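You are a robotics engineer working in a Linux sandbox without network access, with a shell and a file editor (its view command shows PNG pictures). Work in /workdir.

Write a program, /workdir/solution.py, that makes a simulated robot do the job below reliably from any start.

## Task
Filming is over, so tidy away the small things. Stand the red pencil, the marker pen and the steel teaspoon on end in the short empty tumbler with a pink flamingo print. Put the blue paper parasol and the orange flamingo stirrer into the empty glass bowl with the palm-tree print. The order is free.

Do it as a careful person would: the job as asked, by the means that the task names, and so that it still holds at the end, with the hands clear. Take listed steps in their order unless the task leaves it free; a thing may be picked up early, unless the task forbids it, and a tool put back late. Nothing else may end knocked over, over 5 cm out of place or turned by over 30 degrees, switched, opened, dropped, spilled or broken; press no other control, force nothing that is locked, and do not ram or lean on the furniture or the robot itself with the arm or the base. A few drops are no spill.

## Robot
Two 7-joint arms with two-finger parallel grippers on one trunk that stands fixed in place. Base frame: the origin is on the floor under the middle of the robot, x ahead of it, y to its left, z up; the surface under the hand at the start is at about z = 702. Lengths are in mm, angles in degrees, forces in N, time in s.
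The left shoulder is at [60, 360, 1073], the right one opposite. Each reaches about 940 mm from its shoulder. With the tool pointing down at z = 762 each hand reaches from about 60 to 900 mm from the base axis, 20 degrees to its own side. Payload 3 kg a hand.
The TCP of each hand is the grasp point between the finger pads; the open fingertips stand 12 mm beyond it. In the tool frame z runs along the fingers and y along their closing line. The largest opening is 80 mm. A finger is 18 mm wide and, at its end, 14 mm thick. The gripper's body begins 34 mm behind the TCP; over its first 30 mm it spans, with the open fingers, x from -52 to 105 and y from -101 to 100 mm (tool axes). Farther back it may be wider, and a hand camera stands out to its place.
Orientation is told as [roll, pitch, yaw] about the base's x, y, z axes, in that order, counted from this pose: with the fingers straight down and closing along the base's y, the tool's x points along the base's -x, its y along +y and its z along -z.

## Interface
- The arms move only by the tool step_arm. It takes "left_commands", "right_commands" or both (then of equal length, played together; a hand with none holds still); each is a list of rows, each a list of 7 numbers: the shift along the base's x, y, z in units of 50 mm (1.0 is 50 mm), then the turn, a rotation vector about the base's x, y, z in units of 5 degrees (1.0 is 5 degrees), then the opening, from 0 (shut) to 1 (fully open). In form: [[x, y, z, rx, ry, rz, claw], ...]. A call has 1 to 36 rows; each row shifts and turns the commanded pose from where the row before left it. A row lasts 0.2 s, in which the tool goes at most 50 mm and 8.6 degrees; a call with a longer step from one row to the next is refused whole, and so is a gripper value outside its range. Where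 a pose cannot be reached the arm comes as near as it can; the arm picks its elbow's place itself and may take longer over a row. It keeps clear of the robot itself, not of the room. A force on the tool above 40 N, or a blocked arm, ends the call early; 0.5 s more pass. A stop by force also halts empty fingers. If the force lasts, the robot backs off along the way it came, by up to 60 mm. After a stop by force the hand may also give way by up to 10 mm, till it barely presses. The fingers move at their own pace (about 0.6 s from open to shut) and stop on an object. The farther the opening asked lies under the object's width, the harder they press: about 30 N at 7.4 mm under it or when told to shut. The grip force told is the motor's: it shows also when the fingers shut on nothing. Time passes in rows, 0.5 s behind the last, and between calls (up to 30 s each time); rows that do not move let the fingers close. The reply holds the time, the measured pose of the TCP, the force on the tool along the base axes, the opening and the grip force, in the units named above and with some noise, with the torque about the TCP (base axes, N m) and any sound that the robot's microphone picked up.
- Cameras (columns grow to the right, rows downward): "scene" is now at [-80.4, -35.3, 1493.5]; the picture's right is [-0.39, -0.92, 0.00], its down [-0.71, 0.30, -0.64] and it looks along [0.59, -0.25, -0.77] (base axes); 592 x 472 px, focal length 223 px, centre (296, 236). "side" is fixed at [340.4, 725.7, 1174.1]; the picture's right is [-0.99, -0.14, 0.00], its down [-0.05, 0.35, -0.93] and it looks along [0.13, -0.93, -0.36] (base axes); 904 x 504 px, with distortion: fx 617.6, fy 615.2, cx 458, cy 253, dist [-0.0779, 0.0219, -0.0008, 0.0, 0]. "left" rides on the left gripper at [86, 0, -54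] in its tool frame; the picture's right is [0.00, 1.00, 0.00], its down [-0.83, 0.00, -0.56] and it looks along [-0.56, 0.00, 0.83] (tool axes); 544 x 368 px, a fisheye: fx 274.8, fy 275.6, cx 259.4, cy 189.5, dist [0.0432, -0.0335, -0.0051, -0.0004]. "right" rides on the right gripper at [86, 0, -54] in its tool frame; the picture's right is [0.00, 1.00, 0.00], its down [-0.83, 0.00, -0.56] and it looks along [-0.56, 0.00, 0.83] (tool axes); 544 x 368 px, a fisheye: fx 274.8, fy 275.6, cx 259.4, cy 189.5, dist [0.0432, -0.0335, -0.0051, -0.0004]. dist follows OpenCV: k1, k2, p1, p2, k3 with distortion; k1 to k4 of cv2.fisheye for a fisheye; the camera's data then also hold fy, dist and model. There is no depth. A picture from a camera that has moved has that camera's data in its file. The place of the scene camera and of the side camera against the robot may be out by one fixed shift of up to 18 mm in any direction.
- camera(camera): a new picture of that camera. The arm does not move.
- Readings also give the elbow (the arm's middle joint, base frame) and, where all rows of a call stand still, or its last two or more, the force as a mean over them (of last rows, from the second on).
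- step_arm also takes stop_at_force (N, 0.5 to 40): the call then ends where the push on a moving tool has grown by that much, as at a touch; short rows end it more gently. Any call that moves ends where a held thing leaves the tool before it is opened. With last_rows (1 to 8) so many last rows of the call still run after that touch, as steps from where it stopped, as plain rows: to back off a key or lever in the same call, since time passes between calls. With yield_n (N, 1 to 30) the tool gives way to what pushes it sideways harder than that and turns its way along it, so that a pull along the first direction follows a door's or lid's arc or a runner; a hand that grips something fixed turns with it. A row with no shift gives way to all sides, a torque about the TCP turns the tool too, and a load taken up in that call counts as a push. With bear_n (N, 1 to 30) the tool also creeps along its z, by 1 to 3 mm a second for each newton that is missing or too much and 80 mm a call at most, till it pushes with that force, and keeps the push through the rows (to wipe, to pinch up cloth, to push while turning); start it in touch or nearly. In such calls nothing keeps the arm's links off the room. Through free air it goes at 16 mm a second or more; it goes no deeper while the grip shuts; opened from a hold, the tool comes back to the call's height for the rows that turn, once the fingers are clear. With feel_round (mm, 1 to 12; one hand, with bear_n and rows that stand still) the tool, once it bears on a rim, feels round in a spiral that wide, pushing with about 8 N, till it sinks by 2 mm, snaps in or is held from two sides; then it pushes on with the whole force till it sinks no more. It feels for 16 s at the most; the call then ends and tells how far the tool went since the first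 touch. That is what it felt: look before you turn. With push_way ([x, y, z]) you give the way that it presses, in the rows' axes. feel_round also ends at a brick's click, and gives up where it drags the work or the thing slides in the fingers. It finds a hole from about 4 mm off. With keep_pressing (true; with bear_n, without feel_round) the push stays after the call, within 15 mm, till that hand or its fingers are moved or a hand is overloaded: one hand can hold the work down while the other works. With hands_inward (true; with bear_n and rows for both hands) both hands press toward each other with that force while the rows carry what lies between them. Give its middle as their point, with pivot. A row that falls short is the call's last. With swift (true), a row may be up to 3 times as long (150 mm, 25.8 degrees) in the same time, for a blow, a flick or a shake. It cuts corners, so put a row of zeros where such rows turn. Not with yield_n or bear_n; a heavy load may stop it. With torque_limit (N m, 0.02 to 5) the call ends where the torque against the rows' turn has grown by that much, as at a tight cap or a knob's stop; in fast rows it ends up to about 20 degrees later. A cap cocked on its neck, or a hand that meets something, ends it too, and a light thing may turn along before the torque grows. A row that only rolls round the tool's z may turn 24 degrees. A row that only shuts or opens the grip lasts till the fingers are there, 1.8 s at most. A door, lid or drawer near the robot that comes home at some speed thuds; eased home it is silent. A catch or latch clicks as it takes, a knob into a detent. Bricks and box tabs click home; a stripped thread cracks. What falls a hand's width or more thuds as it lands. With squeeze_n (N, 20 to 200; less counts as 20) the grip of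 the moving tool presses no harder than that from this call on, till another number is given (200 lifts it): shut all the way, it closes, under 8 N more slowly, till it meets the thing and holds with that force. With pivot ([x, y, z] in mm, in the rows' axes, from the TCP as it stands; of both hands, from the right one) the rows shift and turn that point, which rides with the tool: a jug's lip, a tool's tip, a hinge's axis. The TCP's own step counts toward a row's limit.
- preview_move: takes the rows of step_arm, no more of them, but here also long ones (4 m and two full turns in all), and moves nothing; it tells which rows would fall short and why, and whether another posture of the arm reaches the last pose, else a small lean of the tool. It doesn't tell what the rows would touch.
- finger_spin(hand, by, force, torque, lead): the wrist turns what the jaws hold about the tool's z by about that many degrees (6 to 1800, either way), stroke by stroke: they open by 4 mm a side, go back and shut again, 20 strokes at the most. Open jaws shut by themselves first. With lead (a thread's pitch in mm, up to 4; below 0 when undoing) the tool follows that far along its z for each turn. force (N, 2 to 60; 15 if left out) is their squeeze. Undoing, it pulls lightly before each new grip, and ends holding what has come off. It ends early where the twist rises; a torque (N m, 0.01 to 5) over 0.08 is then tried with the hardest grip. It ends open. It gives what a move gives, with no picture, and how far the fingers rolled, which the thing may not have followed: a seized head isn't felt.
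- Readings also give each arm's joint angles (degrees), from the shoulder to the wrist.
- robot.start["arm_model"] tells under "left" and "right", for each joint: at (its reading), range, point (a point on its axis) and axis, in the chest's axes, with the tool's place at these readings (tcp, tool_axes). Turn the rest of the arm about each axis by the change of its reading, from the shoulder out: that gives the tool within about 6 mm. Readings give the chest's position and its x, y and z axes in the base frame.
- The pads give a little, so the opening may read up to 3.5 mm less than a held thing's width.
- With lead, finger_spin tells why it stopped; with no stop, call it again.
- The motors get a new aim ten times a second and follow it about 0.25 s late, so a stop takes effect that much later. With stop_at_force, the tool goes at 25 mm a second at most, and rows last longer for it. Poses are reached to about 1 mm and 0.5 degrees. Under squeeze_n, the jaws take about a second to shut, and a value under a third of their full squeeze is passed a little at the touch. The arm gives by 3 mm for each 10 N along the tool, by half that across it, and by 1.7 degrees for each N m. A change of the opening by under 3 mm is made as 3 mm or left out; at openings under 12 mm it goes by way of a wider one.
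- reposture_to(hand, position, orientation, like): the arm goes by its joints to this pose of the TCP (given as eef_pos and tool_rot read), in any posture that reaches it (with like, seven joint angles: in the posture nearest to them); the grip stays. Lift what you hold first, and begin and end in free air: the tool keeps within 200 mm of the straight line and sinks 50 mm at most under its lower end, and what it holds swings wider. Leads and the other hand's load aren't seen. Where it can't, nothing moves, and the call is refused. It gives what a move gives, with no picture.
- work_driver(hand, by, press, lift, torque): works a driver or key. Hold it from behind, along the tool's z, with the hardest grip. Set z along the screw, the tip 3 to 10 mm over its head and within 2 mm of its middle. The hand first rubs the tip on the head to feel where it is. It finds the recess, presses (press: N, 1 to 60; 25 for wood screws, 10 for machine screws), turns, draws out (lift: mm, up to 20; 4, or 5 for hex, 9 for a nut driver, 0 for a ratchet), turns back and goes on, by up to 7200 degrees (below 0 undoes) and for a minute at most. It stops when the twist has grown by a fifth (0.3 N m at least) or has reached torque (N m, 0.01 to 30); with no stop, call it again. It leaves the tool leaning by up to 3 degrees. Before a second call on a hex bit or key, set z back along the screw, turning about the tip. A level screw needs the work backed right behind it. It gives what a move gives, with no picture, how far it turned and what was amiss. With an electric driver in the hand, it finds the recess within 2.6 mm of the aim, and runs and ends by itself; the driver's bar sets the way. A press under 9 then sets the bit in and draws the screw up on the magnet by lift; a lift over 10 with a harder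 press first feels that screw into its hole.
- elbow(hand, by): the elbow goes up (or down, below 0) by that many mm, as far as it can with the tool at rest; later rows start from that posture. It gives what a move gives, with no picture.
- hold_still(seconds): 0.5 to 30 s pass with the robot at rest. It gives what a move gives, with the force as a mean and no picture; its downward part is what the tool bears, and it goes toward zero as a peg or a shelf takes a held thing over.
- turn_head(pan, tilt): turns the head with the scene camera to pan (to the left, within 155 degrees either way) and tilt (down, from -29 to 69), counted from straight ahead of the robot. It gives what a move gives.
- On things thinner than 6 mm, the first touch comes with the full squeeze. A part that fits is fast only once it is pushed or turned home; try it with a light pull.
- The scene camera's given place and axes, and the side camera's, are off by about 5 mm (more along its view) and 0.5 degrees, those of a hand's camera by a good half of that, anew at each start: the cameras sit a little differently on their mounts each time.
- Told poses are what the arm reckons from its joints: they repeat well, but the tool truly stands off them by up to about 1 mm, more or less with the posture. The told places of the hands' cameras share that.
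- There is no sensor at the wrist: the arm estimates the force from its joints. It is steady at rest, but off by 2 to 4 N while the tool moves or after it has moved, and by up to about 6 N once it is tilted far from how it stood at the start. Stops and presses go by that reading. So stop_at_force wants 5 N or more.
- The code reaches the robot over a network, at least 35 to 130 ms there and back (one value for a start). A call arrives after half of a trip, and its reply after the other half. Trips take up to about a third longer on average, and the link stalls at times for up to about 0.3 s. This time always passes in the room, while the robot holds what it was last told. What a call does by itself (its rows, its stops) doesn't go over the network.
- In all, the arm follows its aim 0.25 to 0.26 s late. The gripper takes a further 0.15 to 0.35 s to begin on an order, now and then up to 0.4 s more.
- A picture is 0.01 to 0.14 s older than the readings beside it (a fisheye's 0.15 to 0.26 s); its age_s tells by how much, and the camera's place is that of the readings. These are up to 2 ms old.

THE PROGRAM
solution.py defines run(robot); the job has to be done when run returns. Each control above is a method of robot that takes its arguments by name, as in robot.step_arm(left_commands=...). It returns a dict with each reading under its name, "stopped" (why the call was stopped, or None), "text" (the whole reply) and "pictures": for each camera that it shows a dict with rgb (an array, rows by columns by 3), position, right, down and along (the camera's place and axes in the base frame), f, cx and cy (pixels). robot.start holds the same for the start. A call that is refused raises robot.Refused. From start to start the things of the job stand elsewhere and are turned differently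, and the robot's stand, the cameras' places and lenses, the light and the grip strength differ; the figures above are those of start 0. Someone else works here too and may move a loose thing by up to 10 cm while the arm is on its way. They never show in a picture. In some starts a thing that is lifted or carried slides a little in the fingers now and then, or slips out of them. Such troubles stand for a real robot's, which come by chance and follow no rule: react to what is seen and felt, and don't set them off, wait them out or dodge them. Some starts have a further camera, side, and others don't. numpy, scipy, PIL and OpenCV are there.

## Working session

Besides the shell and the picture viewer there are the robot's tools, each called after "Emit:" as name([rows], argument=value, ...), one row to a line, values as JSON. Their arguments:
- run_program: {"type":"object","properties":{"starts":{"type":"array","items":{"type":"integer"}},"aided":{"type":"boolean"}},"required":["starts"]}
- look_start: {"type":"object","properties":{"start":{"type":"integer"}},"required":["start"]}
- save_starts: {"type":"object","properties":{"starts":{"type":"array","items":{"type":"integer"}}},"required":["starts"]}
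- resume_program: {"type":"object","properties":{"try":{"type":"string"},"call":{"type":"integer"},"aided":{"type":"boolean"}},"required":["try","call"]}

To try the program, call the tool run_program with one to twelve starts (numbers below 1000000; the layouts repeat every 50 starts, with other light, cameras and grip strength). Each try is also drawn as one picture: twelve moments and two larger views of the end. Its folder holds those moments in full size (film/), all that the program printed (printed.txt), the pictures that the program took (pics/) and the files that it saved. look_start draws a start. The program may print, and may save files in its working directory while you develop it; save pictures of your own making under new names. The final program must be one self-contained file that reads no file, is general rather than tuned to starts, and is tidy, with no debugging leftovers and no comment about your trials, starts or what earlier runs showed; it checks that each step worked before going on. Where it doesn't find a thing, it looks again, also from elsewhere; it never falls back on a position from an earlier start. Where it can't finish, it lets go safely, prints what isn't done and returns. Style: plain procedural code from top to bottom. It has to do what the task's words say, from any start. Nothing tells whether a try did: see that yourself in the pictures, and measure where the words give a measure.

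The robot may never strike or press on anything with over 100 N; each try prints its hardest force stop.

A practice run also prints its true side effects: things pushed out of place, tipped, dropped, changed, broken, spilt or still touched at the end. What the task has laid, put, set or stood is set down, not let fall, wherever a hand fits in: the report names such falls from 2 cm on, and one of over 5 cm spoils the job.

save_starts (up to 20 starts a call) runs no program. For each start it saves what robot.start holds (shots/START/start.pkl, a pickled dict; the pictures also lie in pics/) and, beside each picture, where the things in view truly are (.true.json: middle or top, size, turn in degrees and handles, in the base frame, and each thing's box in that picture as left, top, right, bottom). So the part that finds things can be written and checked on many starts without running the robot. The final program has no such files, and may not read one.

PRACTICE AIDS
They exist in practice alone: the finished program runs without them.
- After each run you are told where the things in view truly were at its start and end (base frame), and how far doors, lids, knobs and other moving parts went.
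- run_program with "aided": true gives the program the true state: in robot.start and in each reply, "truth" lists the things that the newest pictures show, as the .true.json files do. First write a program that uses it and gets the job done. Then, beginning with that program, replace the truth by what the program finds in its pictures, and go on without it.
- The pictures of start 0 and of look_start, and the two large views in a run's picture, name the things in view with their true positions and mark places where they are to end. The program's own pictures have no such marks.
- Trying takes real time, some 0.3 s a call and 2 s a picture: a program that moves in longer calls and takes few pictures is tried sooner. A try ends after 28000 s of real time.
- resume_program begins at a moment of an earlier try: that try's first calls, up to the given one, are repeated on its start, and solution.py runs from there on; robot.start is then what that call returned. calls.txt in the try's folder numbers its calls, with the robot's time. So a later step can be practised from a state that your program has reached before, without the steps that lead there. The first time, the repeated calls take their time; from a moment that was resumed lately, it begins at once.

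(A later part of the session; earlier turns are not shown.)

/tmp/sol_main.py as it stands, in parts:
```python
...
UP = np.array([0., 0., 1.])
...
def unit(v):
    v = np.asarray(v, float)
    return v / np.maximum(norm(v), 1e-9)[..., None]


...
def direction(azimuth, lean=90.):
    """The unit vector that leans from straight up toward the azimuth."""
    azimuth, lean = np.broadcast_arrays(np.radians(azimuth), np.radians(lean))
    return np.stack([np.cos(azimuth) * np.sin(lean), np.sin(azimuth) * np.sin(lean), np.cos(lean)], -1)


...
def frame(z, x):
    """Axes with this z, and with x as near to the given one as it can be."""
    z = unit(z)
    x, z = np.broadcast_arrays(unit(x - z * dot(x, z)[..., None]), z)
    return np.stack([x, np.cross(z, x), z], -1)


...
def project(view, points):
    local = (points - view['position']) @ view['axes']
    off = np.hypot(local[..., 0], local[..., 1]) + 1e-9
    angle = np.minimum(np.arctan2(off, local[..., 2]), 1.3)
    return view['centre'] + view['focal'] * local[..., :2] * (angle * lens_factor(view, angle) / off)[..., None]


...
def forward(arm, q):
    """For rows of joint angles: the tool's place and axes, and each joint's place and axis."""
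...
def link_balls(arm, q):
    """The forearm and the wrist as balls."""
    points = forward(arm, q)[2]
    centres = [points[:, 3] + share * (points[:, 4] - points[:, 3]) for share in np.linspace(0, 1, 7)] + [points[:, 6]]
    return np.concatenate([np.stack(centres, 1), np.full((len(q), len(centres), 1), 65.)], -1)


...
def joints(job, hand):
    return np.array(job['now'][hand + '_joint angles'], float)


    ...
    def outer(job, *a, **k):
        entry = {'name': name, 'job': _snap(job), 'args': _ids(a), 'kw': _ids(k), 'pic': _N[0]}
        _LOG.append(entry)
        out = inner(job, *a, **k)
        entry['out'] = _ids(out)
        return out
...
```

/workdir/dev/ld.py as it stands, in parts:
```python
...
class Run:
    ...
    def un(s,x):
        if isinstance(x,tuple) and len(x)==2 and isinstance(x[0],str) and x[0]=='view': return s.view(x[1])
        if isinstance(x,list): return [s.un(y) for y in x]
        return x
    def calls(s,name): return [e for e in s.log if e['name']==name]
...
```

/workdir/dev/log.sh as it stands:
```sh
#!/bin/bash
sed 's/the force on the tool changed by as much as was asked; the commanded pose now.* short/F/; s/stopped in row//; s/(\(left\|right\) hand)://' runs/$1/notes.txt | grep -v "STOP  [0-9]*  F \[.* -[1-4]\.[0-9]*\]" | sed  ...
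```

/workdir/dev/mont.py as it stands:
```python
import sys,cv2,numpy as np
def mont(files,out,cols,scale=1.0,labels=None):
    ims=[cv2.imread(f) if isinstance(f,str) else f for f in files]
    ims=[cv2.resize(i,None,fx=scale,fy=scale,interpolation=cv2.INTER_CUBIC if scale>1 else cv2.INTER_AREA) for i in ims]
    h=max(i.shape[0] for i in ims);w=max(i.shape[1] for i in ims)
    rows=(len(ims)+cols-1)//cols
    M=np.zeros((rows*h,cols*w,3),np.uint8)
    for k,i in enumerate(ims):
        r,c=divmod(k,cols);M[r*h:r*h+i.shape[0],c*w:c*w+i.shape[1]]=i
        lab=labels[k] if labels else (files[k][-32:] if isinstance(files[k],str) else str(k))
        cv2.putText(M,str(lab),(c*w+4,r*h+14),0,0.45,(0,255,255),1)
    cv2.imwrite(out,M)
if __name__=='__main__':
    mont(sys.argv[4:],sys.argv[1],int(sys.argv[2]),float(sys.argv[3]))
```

```bash
cd /workdir; bash dev/log.sh 015_start11 8 200 | grep -v "rec straw\|^ *[0-9]* hold\|change 99" | awk '$1<700' | cut -c1-115 | head -75
```

```text
 112 track glass 0.19 [1.2 1. ]
 112 rec parasol gla 0.73 [870.  19. 832.] [-0.43 -0.05  0.9 ]
 112 PLAN parasol left bowl cost 2.06 total 5.09 z 106 tilt 90 flip 1 gap 16
 131 grip parasol 1.9 for 2.5 [-0.2  0.3 -0.7]
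 141 LOST parasol [774. -44. 964.]
 148 rec parasol tab 0.46 [704. -63. 694.] [ 0.   -0.66  0.75]
 148 PLAN parasol left bowl cost 16.3 total 19 z 106 tilt 75 flip 1 gap 16
 156 pregrip 0.54 [-1.2  1.1  0. ]
 162 grip parasol 0.0 for 2.5 [0.5 0.4 0.9]
 164 NO GRIP [0.5 0.3 0.9]
 183 rec parasol tab 0.54 [767. -84. 691.] [-0.04 -0.49  0.87]
 183 PLAN parasol left nearer cost 8.7 tilt 25
 214 left STOP  8  the force on the tool passed its limit at 40 N (the readings are from after the  short [ -6.3 -1
 218 pregrip 0.43 [1.1 2.4 0. ]
 243 rec parasol tab 0.58 [768. -85. 691.] [-0.03 -0.47  0.88]
 243 PLAN parasol left nearer cost 9.13 tilt 25
 275 left STOP  35  the force on the tool passed its limit at 40 N (the readings are from after the short [ -9.4 -2
 278 pregrip 0.42 [1.1 2.7 0. ]
 282 left STOP  9  F [-1.5 -0.1 -9.5]
 284 left STOP  4  F [-0.8  0.3 -9.1]
 288 left OFF [4.1 1.1 8.5] 0.3 [ 35.2  69.8   0.4  60.6   4.6  42.7 -29.8]
 290 left OFF [-5.3 -0.2 -9.6] 0.7 [ 35.3  58.7   0.5  68.4   3.9  46.5 -29.2]
 308 rec parasol tab 0.02 [ 695. -110.  746.] [-0.9   0.35  0.25]
 322 rec parasol tab 0.68 [846. -72. 848.] [-0.09 -0.01  1.  ]
 322 PLAN parasol right bowl cost 4.64 total 7.93 z 106 tilt 90 flip -1 gap 16
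 331 pregrip 0.15 [-2.  -6.3  0. ]
 340 rec parasol tab 0.14 [1000.  -59.  918.] [-0.91  0.41  0.02]
 351 rec parasol tab 0.14 [1000.  -59.  918.] [-0.91  0.41  0.02]
 355 look right cost 11.3
 360 rec parasol tab 0.09 [995. -60. 920.] [-0.91  0.42 -0.01]
 392 rec stirrer gla 0.84 tab 0.14 [890.  30. 809.] [-0.01  0.24  0.97]
 392 PLAN stirrer left bowl cost 3.93 total 4.93 z 177 tilt 25 flip -1 gap 40
 416 grip stirrer 3.6 for 20.0 [-0.3  0.3  0.7]
 430 LOST stirrer [ 618. -181. 1019.]
 444 rec stirrer bow 0.03 tab 0.82 [730. -86. 705.] [-0.23  0.97  0.  ]
 444 PLAN stirrer right bowl cost 9 total 11.9 z 140 tilt 12 flip -1 gap 68
 460 right OFF [1.7 0.7 4.3] 0.3 [ 25.8  59.4   0.7  82.2 -18.   31.2  62.6]
 460 grip stirrer 0.0 for 4.5 [1.  1.5 4.5]
 463 NO GRIP [0.5 1.1 4.8]
 464 right OFF [-1.4 -0.7 -6.5] 0.3 [ 26.6  51.6   0.8  88.7 -17.8  33.3  63. ]
 474 rec stirrer tab 0.65 [742. -94. 705.] [-0.5   0.87  0.  ]
 474 PLAN stirrer right bowl cost 4.53 total 7.4 z 140 tilt 12 flip -1 gap 33
 491 grip stirrer 3.4 for 4.5 [0.4 1.3 3.1]
 492 right OFF [-1.  -0.4 -3.2] 0.4 [ 29.8  58.3  -4.3  81.6 -12.8  36.5  78. ]
 492 LOST stirrer [718. -54. 730.]
 501 rec stirrer tab 0.72 [741. -93. 705.] [-0.53  0.85  0.  ]
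 501 PLAN stirrer right bowl cost 4.55 total 7.42 z 140 tilt 12 flip -1 gap 33
 516 right OFF [ 0.8 -0.5  4.2] 0.3 [31.9 59.4 -7.1 82.  -8.7 34.2 74. ]
 516 grip stirrer 0.0 for 4.5 [ 0.6 -0.3  4.5]
 518 NO GRIP [ 0.4 -0.4  4.9]
 519 right OFF [-1.1  0.4 -4.9] 0.2 [33.5 52.1 -7.4 87.3 -8.8 36.5 74.4]
 528 rec stirrer tab 0.70 [746. -88. 705.] [-0.74  0.68  0.  ]
 528 PLAN stirrer right bowl cost 4.53 total 7.4 z 140 tilt 12 flip -1 gap 33
 542 right STOP  1  the force on the tool passed its limit at 40 N (the readings are from after the short [-0.5 -0.
 542 grip stirrer 0.0 for 4.5 [0.2 0.5 4.6]
 544 NO GRIP [0.3 0.2 4.7]
 554 rec stirrer tab 0.60 [749. -94. 705.] [-0.76  0.65  0.  ]
 567 rec stirrer tab 0.69 [744. -90. 705.] [-0.75  0.66  0.  ]
 567 PLAN stirrer right bowl cost 4.18 total 7.06 z 140 tilt 12 flip -1 gap 33
 584 right STOP  1  the force on the tool passed its limit at 40 N (the readings are from after the short [-0.2 -0.
 584 grip stirrer 2.4 for 4.5 [0.1 1.7 1.3]
 585 LOST stirrer [709. -59. 731.]
 594 rec stirrer tab 0.76 [752. -77. 705.] [-0.92  0.38  0.  ]
 594 PLAN stirrer right bowl cost 3.65 total 6.53 z 140 tilt 12 flip -1 gap 33
 606 right STOP  1  the force on the tool passed its limit at 40 N (the readings are from after the short [-2.  -1.
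 606 grip stirrer 0.0 for 4.5 [2.1 1.4 4.7]
 608 NO GRIP [1.6 1.3 4.1]
 619 rec stirrer tab 0.75 [757. -68. 705.] [-0.98  0.19  0.  ]
 640 rec teaspoon tab 0.84 [672. -59. 709.] [0.22 0.98 0.  ]
 640 PLAN teaspoon left tumbler cost 4.32 total 5.5 z 114 tilt 25 flip 1 gap 28
 659 grip teaspoon 7.9 for 8.5 [0.4 0.4 0.5]
 671 LOST teaspoon [751. 124. 893.]
 680 track tumbler 0.36 [-50.8 -28.3]
 680 rec teaspoon tum 0.37 tab 0.66 [752.  91. 709.] [ 0.93 -0.36  0.  ]
 680 PLAN teaspoon left table cost 2.57 total 9.57 z 90 tilt 0 flip 1 gap 27
```

```bash
cd /workdir && bash dev/log.sh 015_start13 8 200 | grep -v "rec straw\|^ *[0-9]* hold\|change 99" | awk '$1<470' | cut -c1-115 | head -36; echo; bash dev/log.sh 015_start12 8 200 | grep "LOST\|track\|PLAN\|STOP\|NO\|rec stir\|rec para" | cut -c1-105 | head -44
```

```text
 117 track glass 0.2 [0.9 0.5]
 117 rec parasol gla 0.75 [870. -31. 830.] [-0.45 -0.01  0.89]
 117 PLAN parasol right bowl cost 2.78 total 5.75 z 106 tilt 90 flip -1 gap 16
 139 pregrip 0.69 [-3.2 -2.1  0. ]
 145 grip parasol 2.6 for 2.5 [-0.1 -0.9 -0.5]
 158 LOST parasol [ 675. -169.  953.]
 166 track bowl 0.19 [-2.9  0.6]
 166 rec parasol tab 0.44 [ 692. -170.  723.] [0.92 0.24 0.32]
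 166 PLAN parasol NONE
 184 rec parasol tab 0.48 [ 694. -170.  720.] [0.91 0.23 0.34]
 184 PLAN parasol NONE
 202 rec parasol tab 0.54 [ 696. -170.  718.] [0.91 0.23 0.35]
 202 PLAN parasol NONE
 220 rec parasol tab 0.46 [ 694. -170.  720.] [0.91 0.23 0.35]
 220 PLAN parasol NONE
 238 rec parasol tab 0.57 [ 696. -170.  717.] [0.91 0.23 0.36]
 238 PLAN parasol NONE
 255 rec parasol tab 0.48 [ 694. -170.  720.] [0.91 0.23 0.34]
 255 PLAN parasol NONE
 273 rec parasol tab 0.55 [ 697. -172.  717.] [0.91 0.23 0.35]
 295 rec stirrer gla 0.85 tab 0.09 [888. -23. 812.] [-0.01  0.25  0.97]
 295 PLAN stirrer left bowl cost 4.12 total 4.81 z 177 tilt 35 flip 1 gap 40
 310 grip stirrer 3.8 for 20.0 [ 0.1 -0.8 -0.7]
 323 LOST stirrer [ 568. -220. 1045.]
 339 track bowl 0.19 [2.7 0.9]
 339 rec stirrer bow 0.14 tab 0.30 [ 700. -196.  705.] [-0.92  0.4   0.  ]
 355 rec stirrer bow 0.35 tab 0.18 [ 583. -211.  767.] [0.93 0.   0.37]
 366 rec stirrer tum 0.15 bow 0.30 tab 0.30 [ 610. -194.  773.] [ 0.72 -0.57  0.41]
 387 rec teaspoon tab 0.90 [684. 154. 709.] [ 0.6 -0.8  0. ]
 387 PLAN teaspoon left tumbler cost 1.31 total 4.32 z 90 tilt 25 flip 1 gap 27
 410 grip teaspoon 0.0 for 7.0 [0.6 0.5 0.1]
 412 NO GRIP [-0.8 -0.8  0.1]
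 422 rec teaspoon tab 0.76 [608. 146. 709.] [ 0.65 -0.76  0.  ]
 422 PLAN teaspoon left tumbler cost 2.11 total 4.09 z 100 tilt 25 flip 1 gap 28
 446 grip teaspoon 7.0 for 7.5 [ 0.5 -0.4  0.3]
 455 LOST teaspoon [617.  92. 827.]

 118 rec parasol gla 0.72 [870.  68. 830.] [-0.42 -0.04  0.91]
 118 PLAN parasol left bowl cost 1.46 total 4.44 z 106 tilt 90 flip 1 gap 16
 155 LOST parasol [693. -10. 956.]
 164 rec parasol tab 0.39 [693.   9. 712.] [-0.03  0.92  0.4 ]
 164 PLAN parasol left bowl cost 4.44 total 6.84 z 106 tilt 75 flip 1 gap 16
 198 track bowl 0.25 [-33.1 -43.2]
 235 rec parasol bow 0.44 [ 517. -159.  726.] [-0.7  -0.63  0.34]
 260 rec stirrer gla 0.78 tab 0.14 [890.  81. 807.] [-0.03  0.24  0.97]
 260 PLAN stirrer left bowl cost 3.38 total 4.31 z 177 tilt 25 flip 1 gap 40
 292 LOST stirrer [ 486. -134. 1033.]
 316 rec stirrer bow 0.67 tab 0.41 [ 568. -147.  762.] [ 0.83 -0.19  0.53]
 316 rec parasol bow 0.48 [ 517. -157.  726.] [-0.68 -0.64  0.35]
 341 PLAN teaspoon left tumbler cost 1.71 total 4.79 z 100 tilt 12 flip 1 gap 28
 377 LOST teaspoon [606. 133. 850.]
 387 PLAN teaspoon left tumbler cost 3.54 total 5.37 z 90 tilt 35 flip 1 gap 35
 408 NO GRIP [-0.5 -0.1 -0.6]
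 419 PLAN teaspoon left tumbler cost 3.82 total 5.65 z 90 tilt 35 flip 1 gap 35
 437 NO GRIP [-0.9 -1.3 -0.6]
 449 PLAN teaspoon left tumbler cost 4.32 total 6.15 z 90 tilt 35 flip 1 gap 35
 465 NO GRIP [-0.9 -0.3 -0.4]
 477 PLAN teaspoon left tumbler cost 4.3 total 6.12 z 90 tilt 35 flip 1 gap 35
 494 NO GRIP [ 0.4 -0.5 -0.4]
 505 PLAN teaspoon left tumbler cost 6.19 total 6.84 z 114 tilt 35 flip 1 gap 28
 535 track tumbler 0.5 [-4.8 -2.8]
 543 track tumbler 0.16 [ 0.6 -0.7]
 586 PLAN marker left tumbler cost 2.37 total 4.59 z 20 tilt -25 flip -1 gap 38
 616 LOST marker [ 408.  117. 1015.]
 634 PLAN marker left tumbler cost 3.26 total 4.85 z 20 tilt -35 flip -1 gap 38
 650 left STOP  10  F [-0.1  1.3 -0.7]
 711 PLAN pencil right tumbler cost 0.692 total 3.6 z 28 tilt -12 flip -1 gap 27
 746 right STOP  1  the force on the tool passed its limit at 40 N (the readings are from after the short
 759 LOST pencil [ 472.  125. 1037.]
 796 PLAN pencil right tumbler cost 1.41 total 3.25 z 28 tilt -25 flip -1 gap 27
```

```bash
cd /workdir && cat > dev/t_arm.py <<'E'
import sys;sys.path.insert(0,'dev')
from ld import *
ims=[]
for a in sys.argv[1:]:
    d,pic=a.split(':');r=Run(d)
    e=[e for e in r.calls('check_hold') if e['pic']==int(pic)][0]
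    hand=e['args'][0];v=r.un(list(e['args'][1:]))[0];v=v[0] if isinstance(v,list) else v;job=e['job'];q=joints(job,hand)[None]
    im=cv2.resize(v['rgb'],None,fx=1.4,fy=1.4);_,_,pts,axs=forward(job['arms'][hand],q)
    for b in link_balls(job['arms'][hand],q)[0]:
        w=unit(b[:3]-v['position']);F=frame(w,UP);c=b[:3]+b[3]*direction(np.arange(0,360,10.))@F.T
        cv2.polylines(im,[(project(v,c)*1.4).astype(np.int32)],True,(0,255,0),1)
    for s,col in((1,(255,0,0)),(-1,(0,0,255))):
        cv2.polylines(im,[(project(v,pts[0,5]+s*np.outer([0,40,80,130],axs[0,5]))*1.4).astype(np.int32)],False,col,2)
    ims.append(im)
cv2.imwrite('view/a.png',np.vstack([np.hstack(ims[i:i+2]) for i in range(0,len(ims),2)])[:,:,::-1])
E
python3 dev/t_arm.py 010_start2:33 010_start2:64 010_start0:34 011_start9:24
```

```text
(no output)
```

View /workdir/view/a.png

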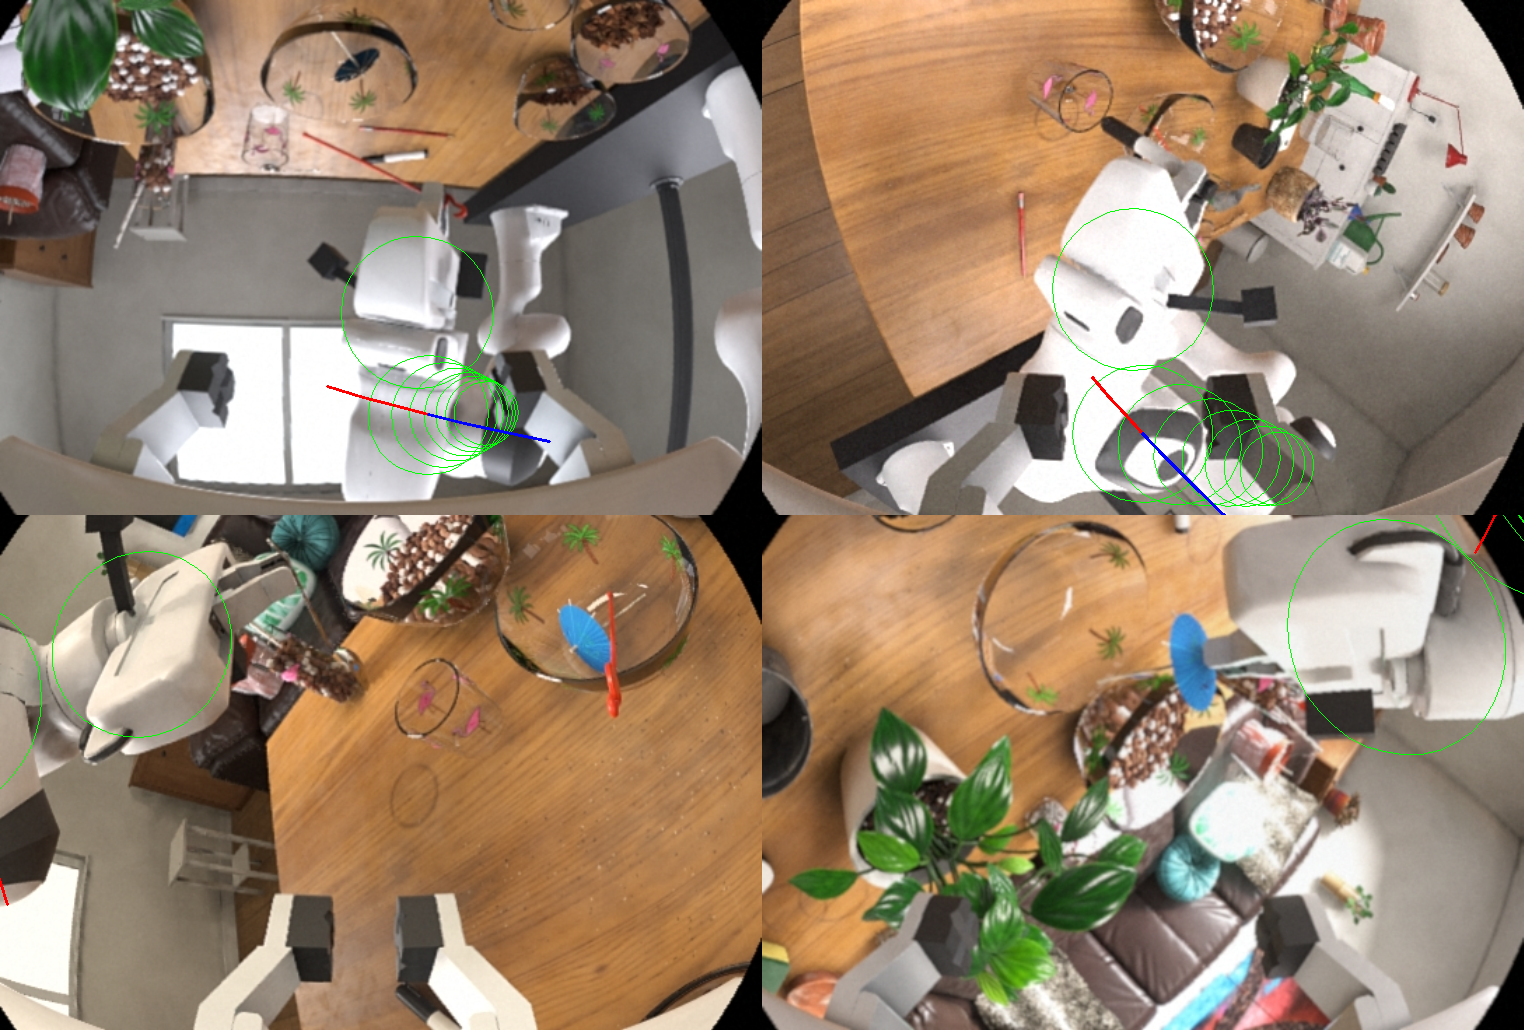

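```bash
cd /workdir; wc -l src/*; cat src/00_head.py src/10_things.py src/20_cameras.py
```

```text
   78 src/00_head.py
   77 src/10_things.py
  134 src/20_cameras.py
  153 src/30_see.py
   82 src/32_vessels.py
  111 src/40_arms.py
  186 src/50_plan.py
  171 src/60_move.py
  187 src/70_know.py
  197 src/80_job.py
   47 src/90_debug.py
 1423 total
import itertools
import warnings

import cv2
import numpy as np
from scipy import fft, ndimage
from scipy.optimize import least_squares
from scipy.spatial import cKDTree
from scipy.spatial.transform import Rotation

HANDS = ('left', 'right')
NOMINAL_TABLE = 702.
TABLE_SEARCH = np.array([[200., -520.], [1000., 420.]])
FLOOR = 8.
PLATFORM = 180., 745.
UNSURVEYED = -620., 330.
FINGER_BALLS = 14
CAMERA = np.array([86., 0., -54.])
UP = np.array([0., 0., 1.])
TOOL_DOWN = np.diag([-1., 1., -1.])


# ---------------------------------------------------------------- geometry

def dot(a, b):
    return np.sum(a * b, -1)


def norm(v):
    return np.linalg.norm(v, axis=-1)


def unit(v):
    v = np.asarray(v, float)
    return v / np.maximum(norm(v), 1e-9)[..., None]


def ramp(value, zero, one):
    return np.clip((value - zero) / (one - zero), 0, 1)


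def rotation(vector):
    return Rotation.from_rotvec(vector, degrees=True).as_matrix()


def rotation_vector(matrix):
    return Rotation.from_matrix(matrix).as_rotvec(degrees=True)


def direction(azimuth, lean=90.):
    """The unit vector that leans from straight up toward the azimuth."""
    azimuth, lean = np.broadcast_arrays(np.radians(azimuth), np.radians(lean))
    return np.stack([np.cos(azimuth) * np.sin(lean), np.sin(azimuth) * np.sin(lean), np.cos(lean)], -1)


def azimuth_of(v):
    return np.degrees(np.arctan2(v[..., 1], v[..., 0]))


def lean_of(v):
    return np.degrees(np.arccos(np.clip(unit(v)[..., 2], -1, 1)))


def frame(z, x):
    """Axes with this z, and with x as near to the given one as it can be."""
    z = unit(z)
    x, z = np.broadcast_arrays(unit(x - z * dot(x, z)[..., None]), z)
    return np.stack([x, np.cross(z, x), z], -1)


def tool_pose(azimuth, tilt, spin=0.):
    """Fingers tilted from straight down toward the azimuth; at spin 180 the camera is on that side."""
    azimuth, tilt, spin = np.broadcast_arrays(*[np.asarray(a, float) for a in (azimuth, tilt, spin)])
    return Rotation.from_euler('ZYZ', np.stack([azimuth, 180 - tilt, spin], -1), degrees=True).as_matrix()


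def combinations(*choices):
    return np.array(list(itertools.product(*choices)), float).T
# ---------------------------------------------------------------- what the things look like
# A thing's own z runs from its foot to its head. A probe is a spot on or beside the thing:
# x, y, z in its own axes, an offset across it as a camera sees it, a weight and a colour map.

def band(start, end, colour, radius, radius_at_end=None):
    """Probes for a stretch of one colour: it counts on the stretch, and against it to either side."""
    count = max(1, round((end - start) / 6))
    probes = []
    for share in (np.arange(count) + 0.5) / count:
        z, r = start + share * (end - start), radius + share * ((radius_at_end or radius) - radius)
        probes += [(0, 0, z, side * across, weight, colour)
                   for side in (-1, 1) for across, weight in ((max(0.5 * r, r - 4), 1), (r + 3, -0.7))]
    return probes


def border(z, colour, inward):
    """Probes for the place where a colour ends."""
    return [(0, 0, z + inward * 2.5, 0, 1.5, colour), (0, 0, z - inward * 2.5, 0, -1.5, colour)]


def canopy_probes():
    return [(r * np.cos(a), r * np.sin(a), 93.5 - r * 11 / 30.5, 0, weight, 'blue')
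            for a in np.radians(np.arange(0, 360, 12)) for r, weight in ((20, 0.5), (27, 1), (29.5, 1), (31.5, -1), (34, -1))]


def flamingo_probes():
    outline = [(-8.5, 166), (-8.5, 172), (-2, 174), (4, 172), (8, 166), (9, 159), (5, 155), (-2, 155), (-7, 160),
               (0, 164), (-7.5, 178), (-5, 184), (-5.5, 189), (-2, 194), (3, 192), (4.5, 188)]
    return [(x, 0, z, 0, 2, 'orange') for x, z in outline] + border(196, 'orange', -1)


def spoon_probes():
    bowl = band(3, 18, 'steel', 8, 14) + band(18, 42, 'steel', 14, 8)
    beyond = [(0, 0, z, 0, -2.5, 'steel') for z in (-18, -12, -7, 147, 152, 158)]
    probes = 2 * bowl + band(48, 138, 'steel', 2.5, 5) + border(0, 'steel', 1) + border(140, 'steel', -1) + beyond
    return [(x, np.interp(z, [0, 45, 55, 80, 120, 140], [1, 2, 5, 2, -5, -4]), z, *rest) for x, _, z, *rest in probes]


# Each thing: its probes, and its shape as balls (z, radius) with straight runs between them.
THINGS = {
    'parasol': {'probes': canopy_probes(), 'shape': [(1, 1), (99, 1.5)]},
    'stirrer': {'probes': band(4, 152, 'red', 2.2) + flamingo_probes(),
                'shape': [(3, 3), (150, 2.5), (164, 11), (188, 8)]},
    'teaspoon': {'probes': spoon_probes(), 'shape': [(7, 7), (21, 14), (48, 5), (135, 5)]},
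    'marker': {'probes': band(0, 47, 'black', 9) + band(49, 126, 'white', 9) + border(0, 'grey', 1)
               + border(48, 'white', 1) + border(127, 'white', -1) + border(135, 'grey', -1),
               'shape': [(9, 9), (126, 9)]},
    'pencil': {'probes': band(12, 148, 'red', 3.7) + band(150, 162, 'grey', 3.7) + border(12, 'red', 1) + border(148, 'red', -1),
               'shape': [(3, 3), (168, 4)]},
    'straw': {'probes': band(150, 228, 'white', 3) + border(230, 'white', -1), 'shape': [(3, 3), (227, 3)]},
}
LENGTH = {kind: sum(thing['shape'][-1]) for kind, thing in THINGS.items()}
EITHER_END = ('marker', 'pencil')
LYING_HEIGHT = {'parasol': 18, 'stirrer': 3, 'teaspoon': 7, 'marker': 9, 'pencil': 3.5}

# Where each thing may be gripped: z, the width there, the height over its axis as it lies,
# and the costs of that grip while the thing lies and while it stands.
GRIPS = {
    'parasol': [(106.5, 2.5, 0, 0, 0), (35, 2, 0, 2, 2)],
    'stirrer': [(177, 20, 0, np.inf, 0), (164.5, 20, 0, 1, 1.5), (140, 4.5, 0, 0.5, 1), (80, 4.5, 0, 0.5, 1)],
    'teaspoon': [(114, 8.5, -4, 3, 0), (100, 7.5, -1.5, 1, 0), (90, 7, 0, 0, 0), (75, 6, 2.5, 0.3, 0),
                 (60, 5, 4.5, 0.5, 0), (22, 29, 0, 1, 1)],
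    'marker': [(118, 18, 0, 0, 0), (105, 18, 0, 0.3, 0), (70, 18, 0, 0.5, 0), (20, 18, 0, 0.3, 0)],
    'pencil': [(138, 7.4, 0, 0, 0), (122, 7.4, 0, 0.2, 0), (86, 7.4, 0, 0.5, 0), (45, 7.4, 0, 0.2, 0),
               (28, 7.4, 0, 0.2, 0)],
}
GOAL = {'parasol': 'bowl', 'stirrer': 'bowl', 'teaspoon': 'tumbler', 'marker': 'tumbler', 'pencil': 'tumbler'}

# The task's vessels: rim radius, height and the colour of the print.
VESSELS = {'tumbler': (35.5, 85, 'pink'), 'bowl': (85, 81, 'green')}
OPEN_VESSELS = ('tumbler', 'bowl', 'glass')

# Poses from which the hands see the whole table: x, y, height over it, azimuth, tilt, spin.
SURVEY = {'left': [(340, 150, 310, 0, -25, 0), (520, 90, 310, 0, -20, 0), (600, 140, 320, 0, 0, 90),
                   (740, 220, 310, 0, 30, 180), (760, 70, 310, -15, 35, 180)],
          'right': [(340, -230, 310, 0, -25, 0), (520, -170, 310, 0, -20, 0), (600, -140, 320, 0, 0, 90),
                    (740, -300, 310, 0, 30, 180), (760, -150, 310, 15, 35, 180)]}
# ---------------------------------------------------------------- cameras

def surroundings(image, size):
    return cv2.medianBlur(np.clip(image * 60 + 128, 0, 255).astype(np.uint8), size) / np.float32(60) - 128 / 60


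def colour_maps(rgb, clear):
    """How much each pixel has of each colour, with the wooden table as the standard for cast and brightness."""
    r, g, b = np.log(cv2.GaussianBlur(rgb.astype(np.float32), (0, 0), 0.6) + 6).transpose(2, 0, 1)
    warm, cool, light = r - g, b - g, (r + g + b) / 3
    wood = clear & (warm > 0.15) & (warm < 0.55) & (cool < -0.2) & (cool > -0.7)
    if wood.sum() > 3000:
        warm = warm - (np.median(warm[wood]) - 0.33) / 2
        cool = cool - (np.median(cool[wood]) + 0.42) / 2
    light = light - np.median(light[wood if wood.sum() > 3000 else clear])
    grey = ramp(warm - cool, 0.6, 0.2) * ramp(warm, -0.5, -0.2)
    paler = surroundings(warm - cool, 81) - (warm - cool)
    line = np.abs(light - surroundings(light, 17))
    steel = ramp(paler, 0.05, 0.35) + 0.6 * ramp(line, 0.08, 0.4) * ramp(paler, -0.2, 0)
    odd = np.hypot(light - surroundings(light, 25), warm - cool - surroundings(warm - cool, 25))
    return {'light': light, 'steel': np.minimum(steel, 1) * ramp(warm, -0.5, -0.2), 'odd': ramp(odd, 0.04, 0.25),
            'grey': grey, 'white': grey * ramp(light, -0.1, 0.3), 'black': grey * ramp(light, 0.3, -0.1),
            'red': ramp(warm, 0.5, 0.8), 'orange': ramp(warm, 0.6, 1.0) * ramp(cool, 0, -0.2),
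            'blue': ramp(cool - warm, 0.0, 1.1), 'pink': ramp(warm, 0.25, 0.45) * ramp(cool, -0.2, 0.0),
            'green': ramp(warm, 0.15, -0.05) * ramp(cool, -0.15, -0.35)}


def make_view(picture, hand, mount):
    """A hand camera's picture with its lens, its place and its colour maps, which are NaN where it isn't clear."""
    u, _, v = np.linalg.svd(np.array([picture['right'], picture['down'], picture['along']]).T)
    view = {'hand': hand, 'rgb': np.asarray(picture['rgb'])[:, :, :3].astype(np.uint8),
            'told': (np.array(picture['position'], float), u @ v), 'dist': np.array(picture['dist']),
            'focal': np.array([picture['f'], picture['fy']]), 'centre': np.array([picture['cx'], picture['cy']])}
    mounted(view, mount)
    pixels = np.indices(view['rgb'].shape[1::-1]).T
    angles = (pixels - view['centre']) / view['focal']
    view['rays'], view['clear'] = local_rays(view, pixels), (norm(angles) < 0.98) & (angles[..., 1] < 0.52)
    view['maps'] = colour_maps(view['rgb'], view['clear'])
    return view


def hidden(eyes, points, balls):
    """For each eye and each point, whether one of the balls (x, y, z, radius) lies on the line of sight."""
    to_balls = balls[:, :3] - eyes[:, None]
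    ahead = unit(points - eyes[:, None]) @ to_balls.transpose(0, 2, 1)
    return (ahead > np.sqrt((dot(to_balls, to_balls) - balls[:, 3] ** 2).clip(0))[:, None]).any(-1)


def blanked(view, balls):
    """The view without what these balls cover."""
    points = view['position'] + view['rays'][::2, ::2].reshape(-1, 3) @ view['axes'].T
    covered = hidden(view['position'][None], points, balls).reshape(view['clear'][::2, ::2].shape)
    clear = view['clear'] & (cv2.resize(covered.astype(np.uint8), view['clear'].shape[::-1]) == 0)
    maps = {name: np.where(clear, values, np.nan).astype(np.float32) for name, values in view['maps'].items()}
    return {**view, 'clear': clear, 'maps': maps}


def mounted(view, error):
    """Puts the view where the camera truly sits; error is a shift and a turn in the camera's axes."""
    position, axes = view['told']
    view['position'], view['axes'] = position + axes @ error[:3], axes @ rotation(error[3:])


def lens_factor(view, angle):
    k, a2 = view['dist'], angle * angle
    return 1 + a2 * (k[0] + a2 * (k[1] + a2 * (k[2] + a2 * k[3])))


def project(view, points):
    local = (points - view['position']) @ view['axes']
    off = np.hypot(local[..., 0], local[..., 1]) + 1e-9
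    angle = np.minimum(np.arctan2(off, local[..., 2]), 1.3)
    return view['centre'] + view['focal'] * local[..., :2] * (angle * lens_factor(view, angle) / off)[..., None]


def local_rays(view, pixels):
    flat = (pixels - view['centre']) / view['focal']
    off = np.linalg.norm(flat, axis=-1, keepdims=True) + 1e-9
    angle = off
    for _ in range(8):
        angle = off / lens_factor(view, angle)
    return np.concatenate([flat / off * np.sin(angle), np.cos(angle)], -1)


def sample(view, points, colour):
    """A colour map's values where the points show in the view; NaN where they don't."""
    pixels = project(view, points).astype(np.float32).reshape(len(points), -1, 2)
    return cv2.remap(view['maps'][colour], pixels, None, cv2.INTER_LINEAR, borderValue=np.nan).reshape(points.shape[:-1])


def match_views(views):
    """Matching spots between all pairs of views: both views' numbers and both rays in camera axes."""
    sift = cv2.SIFT_create(contrastThreshold=0.015, enable_precise_upscale=True)
    spots = []
    for view in views:
        keys, codes = sift.detectAndCompute(cv2.cvtColor(view['rgb'], cv2.COLOR_RGB2GRAY), view['clear'].astype(np.uint8))
        spots.append((local_rays(view, np.array([key.pt for key in keys]).reshape(-1, 2)), codes))
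    matches = []
    for i, j in itertools.combinations(range(len(views)), 2):
        if min(len(spots[i][0]), len(spots[j][0])) > 2 and norm(views[i]['told'][0] - views[j]['told'][0]) > 50:
            matches += [(i, j, spots[i][0][a.queryIdx], spots[j][0][a.trainIdx])
                        for a, b in cv2.BFMatcher().knnMatch(spots[i][1], spots[j][1], k=2) if a.distance < 0.75 * b.distance]
    return [np.array(column) for column in zip(*matches)]


def calibrate(views):
    """Finds each camera's mounting error, as the one at which matching rays meet; also the table's height and corners."""
    first, second, rays1, rays2 = match_views(views)

    def meet(errors):
        for view in views:
            mounted(view, errors.reshape(2, 6)[HANDS.index(view['hand'])])
        places, axes = np.array([v['position'] for v in views]), np.array([v['axes'] for v in views])
        a, b = np.einsum('nij,nj->ni', axes[first], rays1), np.einsum('nij,nj->ni', axes[second], rays2)
        base, square = places[second] - places[first], np.cross(a, b)
        normal1, normal2 = np.cross(base, a), np.cross(base, b)
        return (275 * dot(normal1, b) / np.hypot(norm(normal1), norm(normal2)),
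                places[first] + a * (dot(normal2, square) / dot(square, square))[:, None])

    def misses(errors):
        apart, spots = meet(errors)
        return np.r_[apart, 0.3 * (spots[on_table, 2] - table), errors * np.tile([0.1, 0.1, 0.1, 1, 1, 1], 2)]

    errors, table, on_table = np.zeros(12), NOMINAL_TABLE, []
    for scale in (3, 1, 0.4):
        errors = least_squares(misses, errors, loss='cauchy', f_scale=scale).x
    apart, spots = meet(errors)
    near = spots[(np.abs(apart) < 1) & (np.abs(spots[:, 2] - table) < 40), 2]
    level = near[np.argmax((np.abs(near[:, None] - near) < 1.5).sum(1))]
    table = table if abs(level - table) < 6 else float(level)
    on_table = (np.abs(apart) < 1) & (np.abs(spots[:, 2] - level) < 3)
    errors = least_squares(misses, errors, loss='cauchy', f_scale=0.4).x
    corners = np.percentile(meet(errors)[1][on_table, :2], [0.4, 99.6], axis=0)
    return dict(zip(HANDS, errors.reshape(2, 6))), table, corners
```

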